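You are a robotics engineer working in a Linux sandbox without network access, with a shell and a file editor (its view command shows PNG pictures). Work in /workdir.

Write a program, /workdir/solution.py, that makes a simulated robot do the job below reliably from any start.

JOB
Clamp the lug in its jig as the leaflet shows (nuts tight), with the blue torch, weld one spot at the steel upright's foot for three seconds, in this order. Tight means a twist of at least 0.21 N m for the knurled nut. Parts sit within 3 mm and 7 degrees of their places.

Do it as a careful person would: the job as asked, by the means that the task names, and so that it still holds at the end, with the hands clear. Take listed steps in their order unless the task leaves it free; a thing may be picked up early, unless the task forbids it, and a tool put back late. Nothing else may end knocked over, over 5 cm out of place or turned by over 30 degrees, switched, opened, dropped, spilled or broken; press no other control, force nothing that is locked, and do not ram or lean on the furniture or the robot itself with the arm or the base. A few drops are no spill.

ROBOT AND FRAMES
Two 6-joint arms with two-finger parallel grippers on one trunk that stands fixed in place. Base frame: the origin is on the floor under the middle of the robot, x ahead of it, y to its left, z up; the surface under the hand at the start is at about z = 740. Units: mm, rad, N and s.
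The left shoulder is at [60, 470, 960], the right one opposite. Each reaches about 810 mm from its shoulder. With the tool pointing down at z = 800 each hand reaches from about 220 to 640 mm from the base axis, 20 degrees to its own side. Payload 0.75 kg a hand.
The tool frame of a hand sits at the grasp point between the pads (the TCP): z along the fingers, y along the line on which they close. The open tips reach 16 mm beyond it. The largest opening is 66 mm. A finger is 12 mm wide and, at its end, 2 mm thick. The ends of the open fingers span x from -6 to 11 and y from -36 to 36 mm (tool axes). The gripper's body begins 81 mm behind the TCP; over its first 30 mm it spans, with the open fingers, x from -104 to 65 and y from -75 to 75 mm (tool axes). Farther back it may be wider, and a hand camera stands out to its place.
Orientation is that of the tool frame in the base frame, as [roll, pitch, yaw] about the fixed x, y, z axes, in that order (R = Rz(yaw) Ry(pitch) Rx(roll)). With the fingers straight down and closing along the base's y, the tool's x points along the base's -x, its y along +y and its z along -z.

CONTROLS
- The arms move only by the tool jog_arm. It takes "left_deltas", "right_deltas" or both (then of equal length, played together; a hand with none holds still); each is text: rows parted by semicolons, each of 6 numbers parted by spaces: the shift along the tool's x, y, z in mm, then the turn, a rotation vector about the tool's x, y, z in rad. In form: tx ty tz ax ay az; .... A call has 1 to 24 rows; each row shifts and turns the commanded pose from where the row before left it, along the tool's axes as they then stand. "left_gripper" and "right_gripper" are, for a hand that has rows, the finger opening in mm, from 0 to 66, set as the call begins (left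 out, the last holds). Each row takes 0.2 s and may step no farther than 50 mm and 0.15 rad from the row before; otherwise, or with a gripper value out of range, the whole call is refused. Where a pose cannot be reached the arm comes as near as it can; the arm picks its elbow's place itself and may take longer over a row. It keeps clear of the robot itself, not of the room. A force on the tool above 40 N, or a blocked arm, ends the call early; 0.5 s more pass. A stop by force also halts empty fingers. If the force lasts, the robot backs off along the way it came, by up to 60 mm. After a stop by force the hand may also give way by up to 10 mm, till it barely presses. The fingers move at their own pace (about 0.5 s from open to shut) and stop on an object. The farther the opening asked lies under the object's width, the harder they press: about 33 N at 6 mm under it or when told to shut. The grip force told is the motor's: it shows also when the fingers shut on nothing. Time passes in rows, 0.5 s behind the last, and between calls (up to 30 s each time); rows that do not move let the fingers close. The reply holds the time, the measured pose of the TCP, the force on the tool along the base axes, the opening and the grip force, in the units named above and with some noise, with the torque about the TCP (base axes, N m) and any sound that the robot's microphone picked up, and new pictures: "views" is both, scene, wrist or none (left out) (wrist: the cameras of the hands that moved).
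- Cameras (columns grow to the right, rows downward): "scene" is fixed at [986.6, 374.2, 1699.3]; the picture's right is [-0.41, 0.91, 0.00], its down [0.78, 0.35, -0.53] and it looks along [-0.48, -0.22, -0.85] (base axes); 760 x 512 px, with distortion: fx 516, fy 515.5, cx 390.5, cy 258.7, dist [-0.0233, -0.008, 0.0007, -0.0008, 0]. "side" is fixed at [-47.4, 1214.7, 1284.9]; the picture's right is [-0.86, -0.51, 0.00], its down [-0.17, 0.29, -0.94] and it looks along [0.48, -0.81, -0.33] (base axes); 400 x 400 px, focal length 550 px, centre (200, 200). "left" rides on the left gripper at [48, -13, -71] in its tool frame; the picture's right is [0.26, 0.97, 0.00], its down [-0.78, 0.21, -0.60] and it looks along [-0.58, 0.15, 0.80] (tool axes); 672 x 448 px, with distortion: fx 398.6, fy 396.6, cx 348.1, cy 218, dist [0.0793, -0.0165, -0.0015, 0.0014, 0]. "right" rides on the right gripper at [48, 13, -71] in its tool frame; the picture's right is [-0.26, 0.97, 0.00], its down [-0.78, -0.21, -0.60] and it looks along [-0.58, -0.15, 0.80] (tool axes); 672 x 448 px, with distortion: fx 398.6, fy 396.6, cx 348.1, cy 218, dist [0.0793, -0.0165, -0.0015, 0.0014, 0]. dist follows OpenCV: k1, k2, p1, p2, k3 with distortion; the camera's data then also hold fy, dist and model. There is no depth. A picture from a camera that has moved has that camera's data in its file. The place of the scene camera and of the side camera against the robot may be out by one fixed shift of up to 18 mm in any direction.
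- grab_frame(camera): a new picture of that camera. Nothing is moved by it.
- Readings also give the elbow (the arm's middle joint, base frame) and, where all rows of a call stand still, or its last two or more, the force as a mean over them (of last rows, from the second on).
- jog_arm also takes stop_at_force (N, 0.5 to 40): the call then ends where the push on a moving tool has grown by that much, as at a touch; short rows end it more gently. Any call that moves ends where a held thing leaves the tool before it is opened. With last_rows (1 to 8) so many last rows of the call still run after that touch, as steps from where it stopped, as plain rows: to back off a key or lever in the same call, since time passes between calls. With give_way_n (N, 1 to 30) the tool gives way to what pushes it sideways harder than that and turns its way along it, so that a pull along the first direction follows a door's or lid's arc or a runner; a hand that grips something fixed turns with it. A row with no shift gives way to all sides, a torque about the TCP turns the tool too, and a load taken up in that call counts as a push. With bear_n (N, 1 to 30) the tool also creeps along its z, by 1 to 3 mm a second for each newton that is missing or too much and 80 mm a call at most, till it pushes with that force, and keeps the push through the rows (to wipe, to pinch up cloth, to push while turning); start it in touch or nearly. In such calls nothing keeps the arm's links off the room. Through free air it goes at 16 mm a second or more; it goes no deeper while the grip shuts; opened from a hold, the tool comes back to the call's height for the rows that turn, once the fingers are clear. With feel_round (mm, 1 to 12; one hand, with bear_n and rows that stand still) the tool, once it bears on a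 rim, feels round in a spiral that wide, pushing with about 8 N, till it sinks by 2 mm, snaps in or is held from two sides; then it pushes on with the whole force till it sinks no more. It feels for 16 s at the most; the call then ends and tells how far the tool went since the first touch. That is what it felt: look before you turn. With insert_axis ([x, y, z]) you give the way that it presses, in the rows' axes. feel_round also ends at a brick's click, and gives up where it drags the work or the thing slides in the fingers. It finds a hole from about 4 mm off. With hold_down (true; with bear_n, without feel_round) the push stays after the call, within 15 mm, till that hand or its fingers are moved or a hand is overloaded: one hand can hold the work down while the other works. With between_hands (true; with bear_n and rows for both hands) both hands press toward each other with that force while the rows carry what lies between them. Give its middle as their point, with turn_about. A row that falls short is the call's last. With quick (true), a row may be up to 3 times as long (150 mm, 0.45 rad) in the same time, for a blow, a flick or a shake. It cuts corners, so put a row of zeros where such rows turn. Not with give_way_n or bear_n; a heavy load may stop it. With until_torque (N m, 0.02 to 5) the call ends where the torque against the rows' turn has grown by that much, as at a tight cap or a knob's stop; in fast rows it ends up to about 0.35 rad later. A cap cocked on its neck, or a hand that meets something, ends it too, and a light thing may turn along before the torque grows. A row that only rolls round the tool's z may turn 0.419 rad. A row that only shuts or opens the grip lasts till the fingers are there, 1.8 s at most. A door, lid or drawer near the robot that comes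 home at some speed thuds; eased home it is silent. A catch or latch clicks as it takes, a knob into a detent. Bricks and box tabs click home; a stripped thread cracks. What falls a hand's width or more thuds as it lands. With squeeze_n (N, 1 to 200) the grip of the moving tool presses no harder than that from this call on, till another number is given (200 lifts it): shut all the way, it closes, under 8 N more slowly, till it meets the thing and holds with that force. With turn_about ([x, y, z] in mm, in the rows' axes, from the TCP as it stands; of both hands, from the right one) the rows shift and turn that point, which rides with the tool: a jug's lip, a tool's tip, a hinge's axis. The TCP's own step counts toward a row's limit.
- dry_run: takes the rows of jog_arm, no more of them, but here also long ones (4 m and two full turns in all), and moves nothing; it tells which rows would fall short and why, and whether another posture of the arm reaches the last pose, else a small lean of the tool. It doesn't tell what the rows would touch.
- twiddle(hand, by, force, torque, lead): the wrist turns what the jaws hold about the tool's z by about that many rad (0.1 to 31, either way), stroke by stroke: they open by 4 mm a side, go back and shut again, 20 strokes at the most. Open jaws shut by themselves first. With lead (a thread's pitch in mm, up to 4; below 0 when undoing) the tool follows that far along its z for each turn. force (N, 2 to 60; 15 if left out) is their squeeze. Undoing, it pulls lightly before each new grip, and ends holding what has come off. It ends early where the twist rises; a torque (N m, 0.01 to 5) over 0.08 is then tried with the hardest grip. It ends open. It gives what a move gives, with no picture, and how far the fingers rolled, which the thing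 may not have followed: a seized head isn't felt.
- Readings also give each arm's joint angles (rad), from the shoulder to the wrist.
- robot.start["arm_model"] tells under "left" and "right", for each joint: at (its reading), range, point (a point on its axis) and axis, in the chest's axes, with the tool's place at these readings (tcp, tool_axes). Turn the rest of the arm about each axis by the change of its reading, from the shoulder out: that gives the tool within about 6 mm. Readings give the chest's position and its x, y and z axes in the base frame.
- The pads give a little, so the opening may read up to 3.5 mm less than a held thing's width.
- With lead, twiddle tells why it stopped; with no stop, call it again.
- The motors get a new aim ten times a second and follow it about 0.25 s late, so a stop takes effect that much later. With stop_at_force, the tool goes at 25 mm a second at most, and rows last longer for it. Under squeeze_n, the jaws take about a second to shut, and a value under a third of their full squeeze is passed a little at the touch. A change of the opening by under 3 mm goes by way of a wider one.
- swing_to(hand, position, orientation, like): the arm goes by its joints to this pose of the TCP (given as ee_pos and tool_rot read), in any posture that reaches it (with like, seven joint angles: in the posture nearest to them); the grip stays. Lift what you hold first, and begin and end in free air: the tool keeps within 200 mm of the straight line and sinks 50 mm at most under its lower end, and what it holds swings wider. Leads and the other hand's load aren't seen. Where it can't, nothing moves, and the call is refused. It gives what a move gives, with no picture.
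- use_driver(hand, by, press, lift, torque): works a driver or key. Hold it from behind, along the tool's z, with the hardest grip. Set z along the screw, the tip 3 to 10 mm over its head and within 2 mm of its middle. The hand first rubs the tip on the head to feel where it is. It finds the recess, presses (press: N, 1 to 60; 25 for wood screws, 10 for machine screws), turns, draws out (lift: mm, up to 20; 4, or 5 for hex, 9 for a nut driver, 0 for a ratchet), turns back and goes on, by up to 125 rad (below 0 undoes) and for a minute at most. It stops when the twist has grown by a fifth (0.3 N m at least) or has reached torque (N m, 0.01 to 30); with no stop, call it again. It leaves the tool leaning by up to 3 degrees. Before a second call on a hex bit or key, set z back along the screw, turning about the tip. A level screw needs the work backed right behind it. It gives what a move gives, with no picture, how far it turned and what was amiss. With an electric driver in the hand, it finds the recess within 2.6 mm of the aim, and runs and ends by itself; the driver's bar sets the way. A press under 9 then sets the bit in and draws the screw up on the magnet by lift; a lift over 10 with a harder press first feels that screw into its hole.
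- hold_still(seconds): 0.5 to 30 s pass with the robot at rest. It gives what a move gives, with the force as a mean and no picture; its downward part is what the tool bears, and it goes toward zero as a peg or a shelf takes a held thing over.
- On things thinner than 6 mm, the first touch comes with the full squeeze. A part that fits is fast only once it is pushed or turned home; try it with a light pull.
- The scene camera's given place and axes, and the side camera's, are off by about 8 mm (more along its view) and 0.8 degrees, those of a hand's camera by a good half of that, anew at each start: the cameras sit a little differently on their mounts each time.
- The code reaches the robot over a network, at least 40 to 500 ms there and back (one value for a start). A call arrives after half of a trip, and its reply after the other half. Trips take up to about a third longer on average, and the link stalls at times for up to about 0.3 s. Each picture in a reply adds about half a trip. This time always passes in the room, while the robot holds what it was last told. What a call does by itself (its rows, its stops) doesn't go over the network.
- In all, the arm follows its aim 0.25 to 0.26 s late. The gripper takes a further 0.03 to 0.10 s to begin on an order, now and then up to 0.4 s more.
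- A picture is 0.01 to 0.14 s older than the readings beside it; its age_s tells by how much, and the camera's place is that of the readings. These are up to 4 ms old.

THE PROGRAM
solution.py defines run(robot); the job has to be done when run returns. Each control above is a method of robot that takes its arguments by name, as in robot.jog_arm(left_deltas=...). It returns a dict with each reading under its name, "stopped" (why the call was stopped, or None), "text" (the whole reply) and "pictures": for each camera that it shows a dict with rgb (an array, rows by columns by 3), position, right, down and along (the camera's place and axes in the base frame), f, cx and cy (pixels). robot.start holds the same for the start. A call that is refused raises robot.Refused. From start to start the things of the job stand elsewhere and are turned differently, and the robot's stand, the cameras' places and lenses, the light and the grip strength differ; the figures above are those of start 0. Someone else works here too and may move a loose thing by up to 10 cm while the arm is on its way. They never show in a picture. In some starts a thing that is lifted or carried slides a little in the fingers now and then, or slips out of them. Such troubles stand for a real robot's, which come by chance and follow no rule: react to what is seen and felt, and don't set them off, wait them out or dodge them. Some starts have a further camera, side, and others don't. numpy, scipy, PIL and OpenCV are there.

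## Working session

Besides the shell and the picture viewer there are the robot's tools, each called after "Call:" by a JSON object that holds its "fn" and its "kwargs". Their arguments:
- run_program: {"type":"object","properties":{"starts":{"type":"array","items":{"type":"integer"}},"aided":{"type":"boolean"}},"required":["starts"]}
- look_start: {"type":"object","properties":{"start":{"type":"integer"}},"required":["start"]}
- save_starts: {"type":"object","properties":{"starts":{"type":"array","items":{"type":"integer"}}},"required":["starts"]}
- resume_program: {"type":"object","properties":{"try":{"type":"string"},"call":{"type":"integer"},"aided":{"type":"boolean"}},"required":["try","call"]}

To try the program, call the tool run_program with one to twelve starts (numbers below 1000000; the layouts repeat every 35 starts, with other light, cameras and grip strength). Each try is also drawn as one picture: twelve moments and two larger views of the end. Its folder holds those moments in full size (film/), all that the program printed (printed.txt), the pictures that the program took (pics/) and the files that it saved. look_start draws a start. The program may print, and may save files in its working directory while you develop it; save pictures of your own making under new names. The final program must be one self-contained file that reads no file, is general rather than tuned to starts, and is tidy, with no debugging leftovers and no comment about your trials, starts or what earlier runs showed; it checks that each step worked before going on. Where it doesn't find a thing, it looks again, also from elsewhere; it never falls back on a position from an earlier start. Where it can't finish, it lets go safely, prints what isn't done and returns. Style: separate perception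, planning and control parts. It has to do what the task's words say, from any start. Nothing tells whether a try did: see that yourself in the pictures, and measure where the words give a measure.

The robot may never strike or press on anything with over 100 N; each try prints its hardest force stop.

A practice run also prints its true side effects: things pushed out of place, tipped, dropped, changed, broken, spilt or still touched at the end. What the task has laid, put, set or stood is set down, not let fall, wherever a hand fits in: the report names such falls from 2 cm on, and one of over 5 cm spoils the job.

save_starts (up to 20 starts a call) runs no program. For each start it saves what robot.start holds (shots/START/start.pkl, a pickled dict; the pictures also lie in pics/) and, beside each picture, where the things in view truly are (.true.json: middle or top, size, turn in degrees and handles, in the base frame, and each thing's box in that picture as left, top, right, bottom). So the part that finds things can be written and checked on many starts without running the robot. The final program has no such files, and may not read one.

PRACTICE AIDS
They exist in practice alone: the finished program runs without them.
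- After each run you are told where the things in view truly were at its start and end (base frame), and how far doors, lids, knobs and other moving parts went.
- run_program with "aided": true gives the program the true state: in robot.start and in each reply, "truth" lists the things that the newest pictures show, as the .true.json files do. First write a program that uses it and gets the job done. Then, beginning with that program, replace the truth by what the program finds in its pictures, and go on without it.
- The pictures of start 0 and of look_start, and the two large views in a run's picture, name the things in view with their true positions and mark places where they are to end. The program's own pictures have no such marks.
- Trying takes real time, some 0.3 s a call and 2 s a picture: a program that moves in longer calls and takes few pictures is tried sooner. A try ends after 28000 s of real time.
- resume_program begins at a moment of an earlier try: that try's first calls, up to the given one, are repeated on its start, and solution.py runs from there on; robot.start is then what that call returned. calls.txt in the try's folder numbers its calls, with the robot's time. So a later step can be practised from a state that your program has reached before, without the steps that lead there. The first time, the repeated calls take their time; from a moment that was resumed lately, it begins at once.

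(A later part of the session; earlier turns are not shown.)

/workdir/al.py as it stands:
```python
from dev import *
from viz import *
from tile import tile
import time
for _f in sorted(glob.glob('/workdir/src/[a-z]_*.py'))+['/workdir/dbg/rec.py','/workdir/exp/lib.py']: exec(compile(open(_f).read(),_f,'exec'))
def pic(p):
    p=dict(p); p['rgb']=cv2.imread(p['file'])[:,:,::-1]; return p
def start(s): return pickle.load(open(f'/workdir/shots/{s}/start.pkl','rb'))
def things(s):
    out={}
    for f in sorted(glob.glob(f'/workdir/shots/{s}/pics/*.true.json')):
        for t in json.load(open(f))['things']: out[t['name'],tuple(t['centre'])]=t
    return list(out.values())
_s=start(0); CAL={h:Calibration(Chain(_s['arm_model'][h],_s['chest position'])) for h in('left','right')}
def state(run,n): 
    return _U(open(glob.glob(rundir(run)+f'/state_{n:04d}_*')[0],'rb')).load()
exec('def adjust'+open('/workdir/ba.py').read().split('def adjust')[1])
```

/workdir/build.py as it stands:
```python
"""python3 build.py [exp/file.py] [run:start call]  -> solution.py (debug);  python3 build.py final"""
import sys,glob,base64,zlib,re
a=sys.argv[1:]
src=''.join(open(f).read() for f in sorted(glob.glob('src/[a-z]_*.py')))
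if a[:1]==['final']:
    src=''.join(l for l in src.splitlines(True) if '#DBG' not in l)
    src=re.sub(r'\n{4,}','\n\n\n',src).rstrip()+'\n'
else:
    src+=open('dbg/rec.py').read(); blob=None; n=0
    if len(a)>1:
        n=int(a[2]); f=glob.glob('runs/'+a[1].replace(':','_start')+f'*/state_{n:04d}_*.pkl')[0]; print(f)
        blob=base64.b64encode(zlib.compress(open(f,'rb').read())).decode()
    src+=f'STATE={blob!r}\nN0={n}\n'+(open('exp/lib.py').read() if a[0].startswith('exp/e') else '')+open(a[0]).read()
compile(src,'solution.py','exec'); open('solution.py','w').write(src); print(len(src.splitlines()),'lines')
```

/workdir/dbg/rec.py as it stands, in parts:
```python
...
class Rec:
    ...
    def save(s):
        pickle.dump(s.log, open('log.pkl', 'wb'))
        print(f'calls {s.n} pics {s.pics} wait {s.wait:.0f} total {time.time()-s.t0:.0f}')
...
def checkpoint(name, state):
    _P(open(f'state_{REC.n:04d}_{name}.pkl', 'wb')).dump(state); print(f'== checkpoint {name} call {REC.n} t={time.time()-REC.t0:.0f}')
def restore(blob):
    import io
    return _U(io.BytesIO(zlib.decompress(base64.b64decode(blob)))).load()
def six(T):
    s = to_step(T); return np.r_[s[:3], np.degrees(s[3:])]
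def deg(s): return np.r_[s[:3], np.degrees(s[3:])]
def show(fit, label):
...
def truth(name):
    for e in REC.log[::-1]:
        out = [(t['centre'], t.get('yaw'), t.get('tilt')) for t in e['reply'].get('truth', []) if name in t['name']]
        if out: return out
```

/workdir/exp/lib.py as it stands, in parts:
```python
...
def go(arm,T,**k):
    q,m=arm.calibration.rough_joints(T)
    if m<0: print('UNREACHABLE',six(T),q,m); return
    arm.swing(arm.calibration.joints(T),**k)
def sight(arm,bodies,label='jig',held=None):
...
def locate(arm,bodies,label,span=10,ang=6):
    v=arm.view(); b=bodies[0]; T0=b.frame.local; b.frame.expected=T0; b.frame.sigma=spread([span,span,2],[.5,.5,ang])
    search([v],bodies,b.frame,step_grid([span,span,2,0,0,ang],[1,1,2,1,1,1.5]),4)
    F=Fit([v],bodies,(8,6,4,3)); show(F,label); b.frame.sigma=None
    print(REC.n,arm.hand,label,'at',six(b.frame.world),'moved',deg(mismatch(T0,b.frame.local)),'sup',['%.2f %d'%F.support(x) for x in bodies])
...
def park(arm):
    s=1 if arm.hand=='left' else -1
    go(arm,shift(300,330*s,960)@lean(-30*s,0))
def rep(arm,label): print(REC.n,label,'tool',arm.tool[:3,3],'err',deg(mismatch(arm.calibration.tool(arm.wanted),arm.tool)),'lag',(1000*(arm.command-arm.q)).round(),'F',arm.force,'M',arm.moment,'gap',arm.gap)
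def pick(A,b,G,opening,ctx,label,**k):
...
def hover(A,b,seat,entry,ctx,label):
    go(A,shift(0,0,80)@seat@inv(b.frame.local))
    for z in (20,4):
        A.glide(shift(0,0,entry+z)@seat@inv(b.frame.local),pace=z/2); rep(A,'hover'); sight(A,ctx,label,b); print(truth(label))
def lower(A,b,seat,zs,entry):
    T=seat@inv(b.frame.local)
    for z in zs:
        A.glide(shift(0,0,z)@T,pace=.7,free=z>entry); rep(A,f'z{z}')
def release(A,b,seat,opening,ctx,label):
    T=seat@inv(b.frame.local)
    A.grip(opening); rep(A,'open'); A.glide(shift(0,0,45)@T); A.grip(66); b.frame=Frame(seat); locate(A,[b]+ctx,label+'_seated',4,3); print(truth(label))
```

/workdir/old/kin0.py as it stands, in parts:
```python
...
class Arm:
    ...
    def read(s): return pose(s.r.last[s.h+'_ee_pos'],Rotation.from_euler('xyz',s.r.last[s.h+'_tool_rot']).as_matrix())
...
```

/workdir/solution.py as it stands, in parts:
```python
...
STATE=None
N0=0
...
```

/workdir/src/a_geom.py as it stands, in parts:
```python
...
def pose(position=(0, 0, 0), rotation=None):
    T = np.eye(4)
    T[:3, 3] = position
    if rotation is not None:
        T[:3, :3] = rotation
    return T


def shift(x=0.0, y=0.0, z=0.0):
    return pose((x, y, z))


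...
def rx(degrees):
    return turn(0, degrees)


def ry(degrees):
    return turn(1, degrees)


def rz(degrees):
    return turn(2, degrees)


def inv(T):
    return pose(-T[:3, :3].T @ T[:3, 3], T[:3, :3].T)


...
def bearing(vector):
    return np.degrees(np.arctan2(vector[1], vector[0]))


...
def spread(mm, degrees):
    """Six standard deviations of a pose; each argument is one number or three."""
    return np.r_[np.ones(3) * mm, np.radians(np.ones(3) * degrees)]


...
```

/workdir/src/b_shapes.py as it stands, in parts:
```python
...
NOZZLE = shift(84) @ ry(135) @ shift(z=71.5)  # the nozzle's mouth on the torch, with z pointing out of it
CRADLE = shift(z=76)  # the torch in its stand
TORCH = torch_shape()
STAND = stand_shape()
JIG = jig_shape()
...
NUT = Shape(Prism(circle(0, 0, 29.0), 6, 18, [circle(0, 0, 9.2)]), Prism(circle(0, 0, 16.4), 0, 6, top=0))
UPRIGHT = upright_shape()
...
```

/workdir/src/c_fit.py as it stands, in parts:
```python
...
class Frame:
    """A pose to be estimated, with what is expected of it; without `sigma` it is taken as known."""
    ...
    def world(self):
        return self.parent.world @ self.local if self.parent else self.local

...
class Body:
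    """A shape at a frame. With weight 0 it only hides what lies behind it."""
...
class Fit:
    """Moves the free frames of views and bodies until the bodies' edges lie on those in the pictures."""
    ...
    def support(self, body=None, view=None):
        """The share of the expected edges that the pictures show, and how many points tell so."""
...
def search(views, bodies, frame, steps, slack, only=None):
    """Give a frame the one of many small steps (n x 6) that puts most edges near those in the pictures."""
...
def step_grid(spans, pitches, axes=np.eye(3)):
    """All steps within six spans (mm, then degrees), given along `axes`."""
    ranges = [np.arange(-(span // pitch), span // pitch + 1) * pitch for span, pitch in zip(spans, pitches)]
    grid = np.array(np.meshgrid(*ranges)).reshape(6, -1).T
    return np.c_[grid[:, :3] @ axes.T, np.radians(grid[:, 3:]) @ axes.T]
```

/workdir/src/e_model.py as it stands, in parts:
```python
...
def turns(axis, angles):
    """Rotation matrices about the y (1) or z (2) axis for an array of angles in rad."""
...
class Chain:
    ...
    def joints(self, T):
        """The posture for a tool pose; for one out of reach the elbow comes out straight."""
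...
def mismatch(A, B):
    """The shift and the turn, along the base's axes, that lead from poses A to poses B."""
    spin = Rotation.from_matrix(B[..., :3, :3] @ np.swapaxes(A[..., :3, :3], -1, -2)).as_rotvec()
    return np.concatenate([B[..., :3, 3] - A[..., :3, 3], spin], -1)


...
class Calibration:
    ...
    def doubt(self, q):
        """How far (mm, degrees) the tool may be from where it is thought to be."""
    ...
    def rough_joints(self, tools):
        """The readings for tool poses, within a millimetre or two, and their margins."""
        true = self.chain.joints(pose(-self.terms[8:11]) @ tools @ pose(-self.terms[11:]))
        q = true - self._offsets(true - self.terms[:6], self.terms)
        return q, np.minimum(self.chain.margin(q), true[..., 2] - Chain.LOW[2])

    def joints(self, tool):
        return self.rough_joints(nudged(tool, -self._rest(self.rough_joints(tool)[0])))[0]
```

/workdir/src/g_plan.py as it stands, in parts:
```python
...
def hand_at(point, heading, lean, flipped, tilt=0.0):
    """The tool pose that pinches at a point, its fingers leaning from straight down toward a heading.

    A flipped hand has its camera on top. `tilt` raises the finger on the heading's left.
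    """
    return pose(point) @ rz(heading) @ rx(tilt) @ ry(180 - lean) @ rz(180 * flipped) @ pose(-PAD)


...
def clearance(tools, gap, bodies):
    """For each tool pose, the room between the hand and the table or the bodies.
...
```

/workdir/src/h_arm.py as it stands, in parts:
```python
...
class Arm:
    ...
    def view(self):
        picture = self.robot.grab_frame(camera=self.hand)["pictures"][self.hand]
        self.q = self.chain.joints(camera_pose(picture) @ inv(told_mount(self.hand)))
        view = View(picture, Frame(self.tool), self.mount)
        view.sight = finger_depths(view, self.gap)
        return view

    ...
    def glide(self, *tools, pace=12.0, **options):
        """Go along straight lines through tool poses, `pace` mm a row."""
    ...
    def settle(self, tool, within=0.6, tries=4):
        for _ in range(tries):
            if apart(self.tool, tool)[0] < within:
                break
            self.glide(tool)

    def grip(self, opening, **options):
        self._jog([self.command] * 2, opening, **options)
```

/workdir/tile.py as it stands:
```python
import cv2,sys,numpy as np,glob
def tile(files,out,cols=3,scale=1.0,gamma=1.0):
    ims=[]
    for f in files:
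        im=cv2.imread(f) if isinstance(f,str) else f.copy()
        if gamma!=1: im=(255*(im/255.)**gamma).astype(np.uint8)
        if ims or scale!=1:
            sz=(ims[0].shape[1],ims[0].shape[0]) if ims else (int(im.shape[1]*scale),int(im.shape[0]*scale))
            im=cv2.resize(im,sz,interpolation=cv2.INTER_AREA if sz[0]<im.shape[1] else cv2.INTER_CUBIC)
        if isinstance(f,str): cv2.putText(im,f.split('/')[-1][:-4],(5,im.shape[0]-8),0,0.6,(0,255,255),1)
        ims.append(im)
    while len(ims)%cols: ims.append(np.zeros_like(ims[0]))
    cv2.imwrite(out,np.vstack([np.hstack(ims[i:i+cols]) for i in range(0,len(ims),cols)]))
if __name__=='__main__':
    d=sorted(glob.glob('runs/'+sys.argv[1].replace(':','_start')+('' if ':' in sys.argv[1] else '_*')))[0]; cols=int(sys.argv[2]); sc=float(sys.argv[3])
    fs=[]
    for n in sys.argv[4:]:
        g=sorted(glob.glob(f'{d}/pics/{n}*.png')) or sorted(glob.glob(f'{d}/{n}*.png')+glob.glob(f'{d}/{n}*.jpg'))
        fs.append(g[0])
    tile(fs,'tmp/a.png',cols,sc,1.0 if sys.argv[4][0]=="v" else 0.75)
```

```bash
cd /workdir; python3 - <<'E'
s=open('src/g_plan.py').read()
s+='''def arm_balls(chain, tools, gap):
    """Balls (x, y, z, radius) that hold the hand and the forearm, for each tool pose."""
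    finger = np.array([(3, 2, 10, 8), (2, 6, -10, 14), (0, 13, -35, 22), (0, 20, -62, 30)]) + [0, gap / 2, 0, 0]
    half = np.vstack([finger, (-5, 45, -100, 35)])
    local = np.vstack([half, half * [1, -1, 1, 1], (52, 0, -82, 28), (-82, 0, -112, 38)]
                      + [(0, 0, z, 45) for z in (-110, -155, -200)])
    hand = local[:, :3] @ np.swapaxes(tools[..., :3, :3], -1, -2) + tools[..., None, :3, 3]
    q = chain.joints(tools)
    elbow = chain.shoulder + (turns(2, q[..., 0]) @ turns(1, q[..., 1]))[..., None, :, 2] * chain.links[0]
    forearm = hand[..., -1:, :] + (elbow - hand[..., -1:, :]) * np.linspace(0.2, 1, 5)[:, None]
    centres = np.concatenate([hand, forearm], -2)
    return np.concatenate([centres, np.r_[local[:, 3], [42] * 5][:, None] + 0 * centres[..., :1]], -1)


def room_between(a, b):
    """The room between two sets of balls."""
    a, b = a[..., :, None, :], b[..., None, :, :]
    return (np.linalg.norm(a[..., :3] - b[..., :3], axis=-1) - a[..., 3] - b[..., 3]).min((-1, -2))


'''
open('src/g_plan.py','w').write(s)
E
cat >> exp/lib.py <<'E'
def weld_options(L,R,J,T0,bodies):
    out=[]
    gR=np.array([hand_at((-45,0,-5),h,l,f) for h,l in((0,0),(0,15),(0,30),(180,15)) for f in(0,1)]); nR=[(h,l,f) for h,l in((0,0),(0,15),(0,30),(180,15)) for f in(0,1)]
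    nL=[(h,f) for h in(-130,-110,-90,-70,-50) for f in(0,1)]; gL=np.array([hand_at((4,0,1),h,90,f,90) for h,f in nL])
    m0=R.calibration.rough_joints(T0@gR)[1]
    for y,p,r in itertools.product(range(15,121,15),(-10,0,10,20),range(-45,61,15)):
        T=rz(y)@ry(p)@rx(r); d=(T@NOZZLE)[:3,2]
        if abs(d[0])>.55 or abs(bearing(d[1:])+45)>15: continue
        T=J@shift(0,-9,28)@T@pose(-(NOZZLE@shift(z=11))[:3,3])
        mR=np.minimum(m0,R.calibration.rough_joints(T@gR)[1]); mL=np.minimum(L.calibration.rough_joints(T@gL)[1],L.calibration.rough_joints(T@gL@shift(z=-60))[1])
        cL=clearance(T@gL,60,bodies); rb=room_between(arm_balls(R.chain,T@gR,32)[:,None],arm_balls(L.chain,T@gL,60)[None])
        sc=np.minimum(np.minimum(mR[:,None],mL)/.3,np.minimum(cL/25,rb/15)).clip(None,1)-.3*abs(d[0])-.005*abs(bearing(d[1:])+45)
        i,j=np.unravel_index(sc.argmax(),sc.shape); out.append((sc[i,j],(y,p,r),nR[i],nL[j],np.round([mR[i],mL[j],cL[j],rb[i,j]],2),d.round(2),T,gR[i],gL[j]))
    return sorted(out,key=lambda o:-o[0])
def eye_at(arm,target,az,el,d,flip):
    C=pose(target)@rz(az)@ry(-el)@shift(d); T=hand_at((0,0,0),az+180,90-el+(22 if flip else -22),flip)
    T[:3,3]=C[:3,3]-T[:3,:3]@arm.mount[:3,3]; return T
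E
cat > tmp/x.py <<'E'
from al import *
L,R,W=state('007:17',133)
for x,y in((445,20),(445,-80),(495,-30),(545,20),(545,-80)):
    J=shift(x,y,740); bodies=[Body(JIG,Frame(J)),Body(UPRIGHT,Frame(J@shift(0,-6,28)))]+[Body(NUT,Frame(J@shift(e*74,0,40))) for e in(-1,1)]
    print(x,y)
    for o in weld_options(L,R,J,J@shift(20,-280,76)@rz(90),bodies)[:5]: print('  ',*o[:6])
J=W['jig'][0].frame.world
for az,el,d,f in itertools.product((-90,-120,180,160),(30,45),(200,),(0,1)): print(az,el,f,R.calibration.rough_joints(eye_at(R,J[:3,3]+[0,0,30],az,el,d,f)))
E
python3 - < tmp/x.py
```

```text
445 20
   0.9358118127778313 (45, 20, 60) (0, 15, 0) (-90, 0) [ 0.55  0.36 79.96 15.27] [-0.05  0.82 -0.57]
   0.9035994305208936 (30, 20, 60) (0, 15, 0) (-90, 0) [ 0.61  0.42 70.1  15.27] [ 0.16  0.8  -0.57]
   0.8739900344037556 (15, 20, 45) (0, 15, 0) (-90, 1) [ 0.49  0.36 66.68 20.95] [ 0.35  0.61 -0.71]
   0.8729447356288249 (75, 20, 30) (0, 15, 0) (-90, 0) [ 0.34  0.32 79.23 15.27] [-0.22  0.53 -0.82]
   0.8671484682477869 (75, 20, 45) (0, 30, 0) (-90, 0) [ 0.38  0.3  89.64 26.97] [-0.36  0.61 -0.71]
445 -80
   0.8739900344037556 (15, 20, 45) (0, 15, 0) (-90, 0) [ 0.59  0.33 62.28 15.27] [ 0.35  0.61 -0.71]
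   0.6500969656828394 (30, 20, 45) (0, 15, 0) (-90, 1) [ 0.64  0.21 65.13 20.95] [ 0.18  0.68 -0.71]
   0.6360332057015714 (15, 10, 45) (0, 15, 0) (-90, 1) [ 0.42  0.23 46.63 20.95] [ 0.46  0.64 -0.62]
   0.5617944144555801 (30, 10, 30) (0, 30, 1) (-70, 0) [ 0.22  0.25 53.06 10.33] [ 0.33  0.6  -0.73]
   0.5339520482381284 (45, 20, 45) (0, 0, 1) (-90, 1) [ 0.3   0.16 68.72 10.63] [-0.    0.7  -0.71]
495 -30
   0.8739900344037556 (15, 20, 45) (0, 15, 0) (-90, 0) [ 0.62  0.37 62.28 15.27] [ 0.35  0.61 -0.71]
   0.8377668127718294 (30, 20, 45) (0, 15, 0) (-90, 1) [ 0.64  0.27 65.13 20.95] [ 0.18  0.68 -0.71]
   0.7909163815658377 (15, 10, 45) (0, 15, 0) (-90, 1) [ 0.42  0.28 46.63 20.95] [ 0.46  0.64 -0.62]
   0.6172393672779787 (45, 20, 30) (0, 30, 1) (-70, 0) [ 0.24  0.27 77.92 10.33] [ 0.07  0.57 -0.82]
   0.5811290628354214 (45, 20, 45) (0, 0, 0) (-110, 1) [ 0.37  0.2  14.61 19.49] [-0.    0.7  -0.71]
545 20
   0.9402198040139231 (30, 20, 45) (0, 15, 0) (-90, 0) [ 0.47  0.33 65.73 15.27] [ 0.18  0.68 -0.71]
   0.8739900344037556 (15, 20, 45) (0, 15, 0) (-90, 0) [ 0.47  0.35 62.28 15.27] [ 0.35  0.61 -0.71]
   0.8563685811322138 (15, 10, 45) (0, 15, 0) (-90, 1) [ 0.45  0.36 46.63 20.95] [ 0.46  0.64 -0.62]
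   0.6869069859764461 (15, 10, 60) (0, 15, 0) (-90, 0) [ 0.35  0.27 39.42 15.27] [ 0.45  0.76 -0.47]
   0.6856312796182071 (45, 20, 45) (0, 30, 1) (-70, 0) [ 0.22  0.23 83.02 10.33] [-0.    0.7  -0.71]
545 -80
   0.5307698722559838 (15, 10, 30) (0, 15, 0) (-90, 1) [ 0.48  0.22 49.11 20.95] [ 0.48  0.49 -0.73]
   0.42428517525771164 (15, 10, 45) (0, 30, 1) (-70, 0) [ 0.28  0.17 45.66 10.33] [ 0.46  0.64 -0.62]
   0.3269082236088974 (15, 20, 45) (0, 30, 1) (-70, 0) [ 0.16  0.14 67.02 10.33] [ 0.35  0.61 -0.71]
   0.25582670527562384 (30, 10, 30) (0, 30, 0) (-70, 0) [ 0.39  0.11 53.06  6.34] [ 0.33  0.6  -0.73]
   0.1319777485281252 (30, 20, 30) (0, 0, 0) (-90, 1) [ 0.5   0.08 55.62  5.44] [ 0.22  0.53 -0.82]
-90 30 0 (array([ 0.62,  0.85,  1.29,  0.78,  0.75, -1.51]), np.float64(0.5252423454149958))
-90 30 1 (array([0.47, 1.07, 1.58, 1.87, 1.21, 0.47]), np.float64(0.027347078511454903))
-90 45 0 (array([ 0.72,  0.9 ,  1.01,  0.32,  0.97, -1.03]), np.float64(0.4868961606256569))
-90 45 1 (array([0.54, 0.88, 1.58, 1.67, 0.91, 0.74]), np.float64(0.23488559765015138))
-120 30 0 (array([ 0.82,  0.66,  1.65,  0.65,  0.22, -0.87]), np.float64(-0.00463111901214544))
-120 30 1 (array([0.84, 0.95, 1.97, 2.86, 1.19, 0.05]), np.float64(-0.9590392031148003))
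-120 45 0 (array([ 0.85,  0.75,  1.29,  0.09,  0.69, -0.3 ]), np.float64(0.4686796042594559))
-120 45 1 (array([0.86, 0.73, 1.92, 2.8 , 0.67, 0.15]), np.float64(-0.899590820207484))
180 30 0 (array([ 1.26,  0.91,  1.17, -0.82,  0.95,  1.66]), np.float64(0.4770265622057239))
180 30 1 (array([ 1.45,  1.28,  1.05, -1.61,  1.35, -0.83]), np.float64(0.11489865866443916))
180 45 0 (array([ 1.14,  0.93,  0.96, -0.45,  1.08,  1.28]), np.float64(0.46337978486389286))
180 45 1 (array([ 1.39,  1.11,  1.09, -1.38,  1.16, -1.03]), np.float64(0.2840375382522671))
160 30 0 (array([ 1.29,  1.21,  0.59, -0.71,  1.4 ,  1.75]), np.float64(0.1803550386887287))
160 30 1 (array([ 1.43,  1.76, -0.  , -1.44,  1.71, -1.36]), np.float64(-0.36702602212448276))
160 45 0 (array([ 1.17,  1.16,  0.51, -0.45,  1.42,  1.55]), np.float64(0.21470908270979233))
160 45 1 (array([ 1.38,  1.63, -0.  , -1.2 ,  1.65, -1.46]), np.float64(-0.3024551599725265))
```

```bash
cd /workdir; cat > exp/e7.py <<'E'
def both(L,R,b,ctx,label):
    vs=[L.view(),R.view()]
    for a,v in zip((L,R),vs): mm,dg=a.calibration.doubt(a.q); v.frame.sigma=spread(2*mm+1,2*dg+.3)
    b.frame.parent=vs[0].frame
    for v in vs: search([v],ctx+[b],v.frame,step_grid([3,3,4,1.5,1.5,2],[1.5,1.5,2,.75,.75,1]),4)
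    F=Fit(vs,ctx+[b],(8,6,4,3)); show(F,label)
    print(REC.n,label,'in jig',six(inv(ctx[0].frame.world)@b.frame.world),'H',six(b.frame.local),[('%.2f %d'%F.support(x,v)) for v in vs for x in(ctx[0],b)],'moved',[deg(mismatch(v.frame.expected,v.frame.local)) for v in vs],'F',L.force,truth(label))
    return inv(L.tool)@b.frame.world
def put(L,R,b,seat,ctx,label,zs,entry):
    H=b.frame.local; go(L,shift(0,0,80)@seat@inv(H))
    for z in zs:
        L.glide(shift(0,0,z)@seat@inv(H),pace=max(.7,(z-entry)/2),free=z>entry); print('z',z); H=both(L,R,b,ctx,label)
    L.grip(24); rep(L,'open'); L.glide(shift(0,0,45)@L.tool); L.grip(66); b.frame=Frame(seat); locate(R,[b]+ctx,label+'_seated',4,3); print(truth(label))
def run(robot):
    r=Rec(robot,N0)
    try:
        L,R,W=restore(STATE); jig=W['jig'][0]; J=jig.frame.local; ctx=[jig]+W['plate']+W['clamp']; U=W['upright'][0]; g1,g2=W['gusset']; bd=W['board'][0]
        pick(L,U,hand_at((0,0,56),0,20,1),24,[bd,U,g1,g2],'upright')
        go(R,eye_at(R,J[:3,3]+[0,0,30],-90,35,200,0))
        put(L,R,U,J@shift(0,-6,28),ctx,'upright',(30,14,10,8,6,3,-1),7); ctx.append(U)
        pick(L,g1,hand_at((0,-4,18),-90,20,1),24,[bd,g1,g2],'gusset')
        go(R,eye_at(R,J[:3,3]+[0,12,30],170,45,200,0))
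        put(L,R,g1,J@shift(25,12,28),ctx,'gusset',(30,14,10,8,6,3,-1),7); ctx.append(g1)
        pick(L,g2,hand_at((0,-4,18),-90,10,1),24,[bd,g2],'gusset')
        put(L,R,g2,J@shift(-30,110,7),ctx,'gusset',(20,6,2,0,-2),1)
        pick(L,g2,hand_at((0,-4,18),-90,35,1),24,[g2]+ctx,'gusset')
        put(L,R,g2,J@shift(-25,12,28),ctx,'gusset',(30,14,10,8,6,3,-1),7); ctx.append(g2)
        L.glide(shift(0,0,60)@L.tool); park(L); park(R); checkpoint('lug',(L,R,W))
        S=J@shift(20,-280,0)@rz(90); st=Body(STAND,Frame(S)); to=Body(TORCH,Frame(CRADLE,None,st.frame))
        o=[o for o in weld_options(L,R,J,to.frame.world,ctx) if o[1]==(45,20,45)][0]; print(o[:6]); T,gR,gL=o[6:]
        pick(R,to,gR,50,[st,to],'torch'); sight(R,[st]+ctx,'torch',to); print(truth('torch'))
        go(R,shift(0,-30,70)@T@inv(to.frame.local)); sight(R,ctx,'torch',to); print(truth('torch'))
        R.glide(shift(0,-8,8)@T@inv(to.frame.local)); go(L,T@gL@shift(z=-90)); H=both(R,L,to,ctx,'torch')
        R.glide(T@inv(H),pace=2); L.glide(T@gL@shift(z=-40)); H=both(R,L,to,ctx,'torch')
        L.glide(to.frame.world@gL,pace=5); H=both(R,L,to,ctx,'torch'); L.settle(to.frame.world@gL); W['t']=to; W['s']=st; checkpoint('weld',(L,R,W))
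        L.grip(0); print(r.last['text'],[t for t in r.last.get('truth',[]) if 'trig' in t['name']]); R.view(); print(r.last['text'],[t for t in r.last['truth'] if 'trig' in t['name']])
        L.grip(0); print(r.last['text']); rep(L,'sq'); rep(R,'sq'); L.grip(60); print(r.last['text']);  H=both(R,L,to,ctx,'torch')
        L.glide(T@gL@shift(z=-90)); park(L); R.glide(shift(0,-30,70)@T@inv(H)); R.view()
        hover(R,to,st.frame.world@CRADLE,18,[st],'torch'); lower(R,to,st.frame.world@CRADLE,(10,4,0,-2),10); release(R,to,st.frame.world@CRADLE,50,[st],'torch')
        R.glide(shift(0,0,80)@R.tool); go(R,eye_at(R,J[:3,3]+[0,0,30],-90,50,170,0)); R.view()
    except Exception: traceback.print_exc()
    finally: r.save()
E
python3 build.py exp/e7.py 007:17 133; head -5 runs/007_start17/calls.txt | cut -c1-200
```

```text
runs/007_start17/state_0133_clamps.pkl
1028 lines
1 3.2 s jog_arm
2 5.3 s jog_arm
3 5.4 s grab_frame
4 10.1 s jog_arm
5 10.1 s grab_frame
```

Call:
{"fn": "resume_program", "kwargs": {"try": "007_start17", "call": 133, "aided": true}}

```text
start 17: the program ran to its end; ended at 514 s after 211 calls; force stops 0; side effects: none; picture: runs/010_start17/film.png
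truly, at the start (base frame, mm): slotted plate middle [457.0, 350.0, 764.0], turned -67.0 degrees; steel upright middle [521.0, 442.0, 785.0], turned 23.0 degrees; gusset middle [545.0, 387.0, 771.0], turned -67.0 degrees; strap clamp middle [310.0, 138.0, 746.0], turned -113.0 degrees; gusset middle [568.0, 332.0, 771.0], turned -67.0 degrees; strap clamp middle [427.0, 191.0, 746.0], turned -99.0 degrees; knurled nut middle [329.0, -168.0, 749.0], turned 115.0 degrees; knurled nut middle [342.0, -290.0, 749.0], turned -162.0 degrees; blue torch middle [465.0, -260.0, 796.0], turned -90.0 degrees; blue torch trigger middle [465.0, -260.0, 835.0], slid to -0.0 (shut 0.0, open 5.0); slotted board middle [503.0, 369.0, 750.0], turned -67.0 degrees
truly, at the end (base frame, mm): slotted plate middle [445.0, 21.0, 764.0], turned 0.0 degrees; steel upright middle [445.0, 15.0, 796.0], turned -1.0 degrees; gusset middle [470.0, 33.0, 782.0], turned 1.0 degrees; strap clamp middle [368.0, 20.0, 774.0], turned 180.0 degrees; gusset middle [436.0, 41.0, 790.0], turned 2.0 degrees; strap clamp middle [522.0, 20.0, 774.0], turned 0.0 degrees; knurled nut middle [329.0, -168.0, 749.0], turned 115.0 degrees; knurled nut middle [342.0, -290.0, 749.0], turned -162.0 degrees; blue torch middle [466.0, -260.0, 796.0], turned -90.0 degrees; blue torch trigger middle [466.0, -259.0, 835.0], slid to -0.0 (shut 0.0, open 5.0); slotted board middle [501.0, 371.0, 750.0], turned -67.0 degrees; blue torch hose middle [617.0, -412.0, 756.0]
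truly, parts that move: blue torch trigger slides from 0 (shut) to 5 (open) mm: -0 at the start, -0 to 5.1 on the way, -0 at the end; tack welder switch turns from 0 (shut) to 90 (open) degrees: 90 at the start, 90 to 90 on the way, 90 at the end
 -47.73] ['0.12 1', '0.73 225', '0.00 0', '0.70 302'] moved [array([ 1.61,  0.91,  0.22, -0.09,  0.57,  0.06]), array([-1.18, -0.58, -0.1 ,  0.09, -0.39, -0.09])] F [-2.3 -4.  -3. ] [([375.0, -96.0, 841.0], -133.0, 51), ([404.0, -109.0, 866.0], None, None), ([499.0, -336.0, 805.0], None, None)]
329 hover tool [ 461.78 -314.    860.82] err [-0.16  1.85  2.36  0.63  0.31  0.24] lag [  4.  34.  -8. -19. -32.   2.] F [ 0.7  0.5 -1.7] M [-0.05  0.1  -0.01] gap 31.6
330 right torch doubt 0.9 0.23 moved [-0.82  0.85  3.38  0.58 -0.09 -0.11] sup 0.85 63 sd [0.35 1.   1.24 0.52 0.25 0.15] 0.3s
    held [  44.18   -0.04   32.55 -173.36   -0.24  -47.79] sup 0.81 224 world [ 461.33 -258.45  860.61    0.44   -2.66   89.56]
[([465.0, -258.0, 836.0], -90.0, 1), ([464.0, -258.0, 875.0], None, None), ([613.0, -411.0, 764.0], None, None)]
331 hover tool [ 460.66 -315.51  841.41] err [-1.46  0.04 -1.26 -0.06 -0.01 -0.15] lag [  2.  36. -29. -21. -19.   3.] F [-3.3 -0.7 -2. ] M [-0.01  0.03  0.  ] gap 31.6
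332 right torch doubt 0.7 0.20 moved [ 0.44 -0.47  0.71  0.07  0.16  0.09] sup 0.85 50 sd [0.54 0.93 1.84 0.61 0.46 0.31] 0.3s
    held [  44.12   -0.1    32.75 -173.29   -0.01  -48.32] sup 0.81 225 world [ 460.93 -261.73  837.27    0.12   -0.33   90.27]
[([464.0, -262.0, 815.0], -89.0, 1), ([464.0, -260.0, 854.0], None, None), ([615.0, -412.0, 760.0], None, None)]
333 z10 tool [ 461.41 -314.56  831.47] err [-0.67  1.08  0.91  0.02 -0.14 -0.13] lag [ -0.  40. -20. -21. -18.   1.] F [ 1.2  1.2 -1.2] M [-0.1   0.08  0.02] gap 31.6
334 z4 tool [ 461.28 -315.34  824.23] err [-0.8   0.29 -0.33 -0.17  0.11 -0.25] lag [  1.  37. -29. -16. -18.  -5.] F [-2.4  0.5 -3. ] M [-0.08  0.07 -0.04] gap 31.6
335 z0 tool [ 462.24 -314.67  822.84] err [ 0.16  0.97  2.28  0.01 -0.1  -0.2 ] lag [  0.  42. -26. -18. -22.  -5.] F [-4.3 -1.   1.2] M [0.06 0.16 0.04] gap 31.6
336 z-2 tool [ 462.74 -314.38  822.83] err [ 0.66  1.25  4.27  0.01 -0.25 -0.23] lag [ -0.  46. -25. -16. -23.  -9.] F [-4.7 -1.2  2.2] M [ 0.09  0.1  -0.04] gap 31.6
337 open tool [ 464.05 -314.41  822.82] err [ 1.97  1.23  4.26  0.08 -0.5  -0.26] lag [  0.  45. -23. -19. -20.  -5.] F [-3.9  0.4  0.2] M [-0.06  0.08  0.01] gap 49.6
340 right torch_seated at [ 462.83 -259.81  817.21    0.47   -0.32   89.81] moved [ 0.77  1.09  1.44  0.07  0.23 -0.15] sup ['0.81 254', '0.69 183']
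[([466.0, -260.0, 796.0], -90.0, 0), ([466.0, -259.0, 835.0], None, None), ([617.0, -412.0, 756.0], None, None)]
calls 344 pics 82 wait 323 total 360
```

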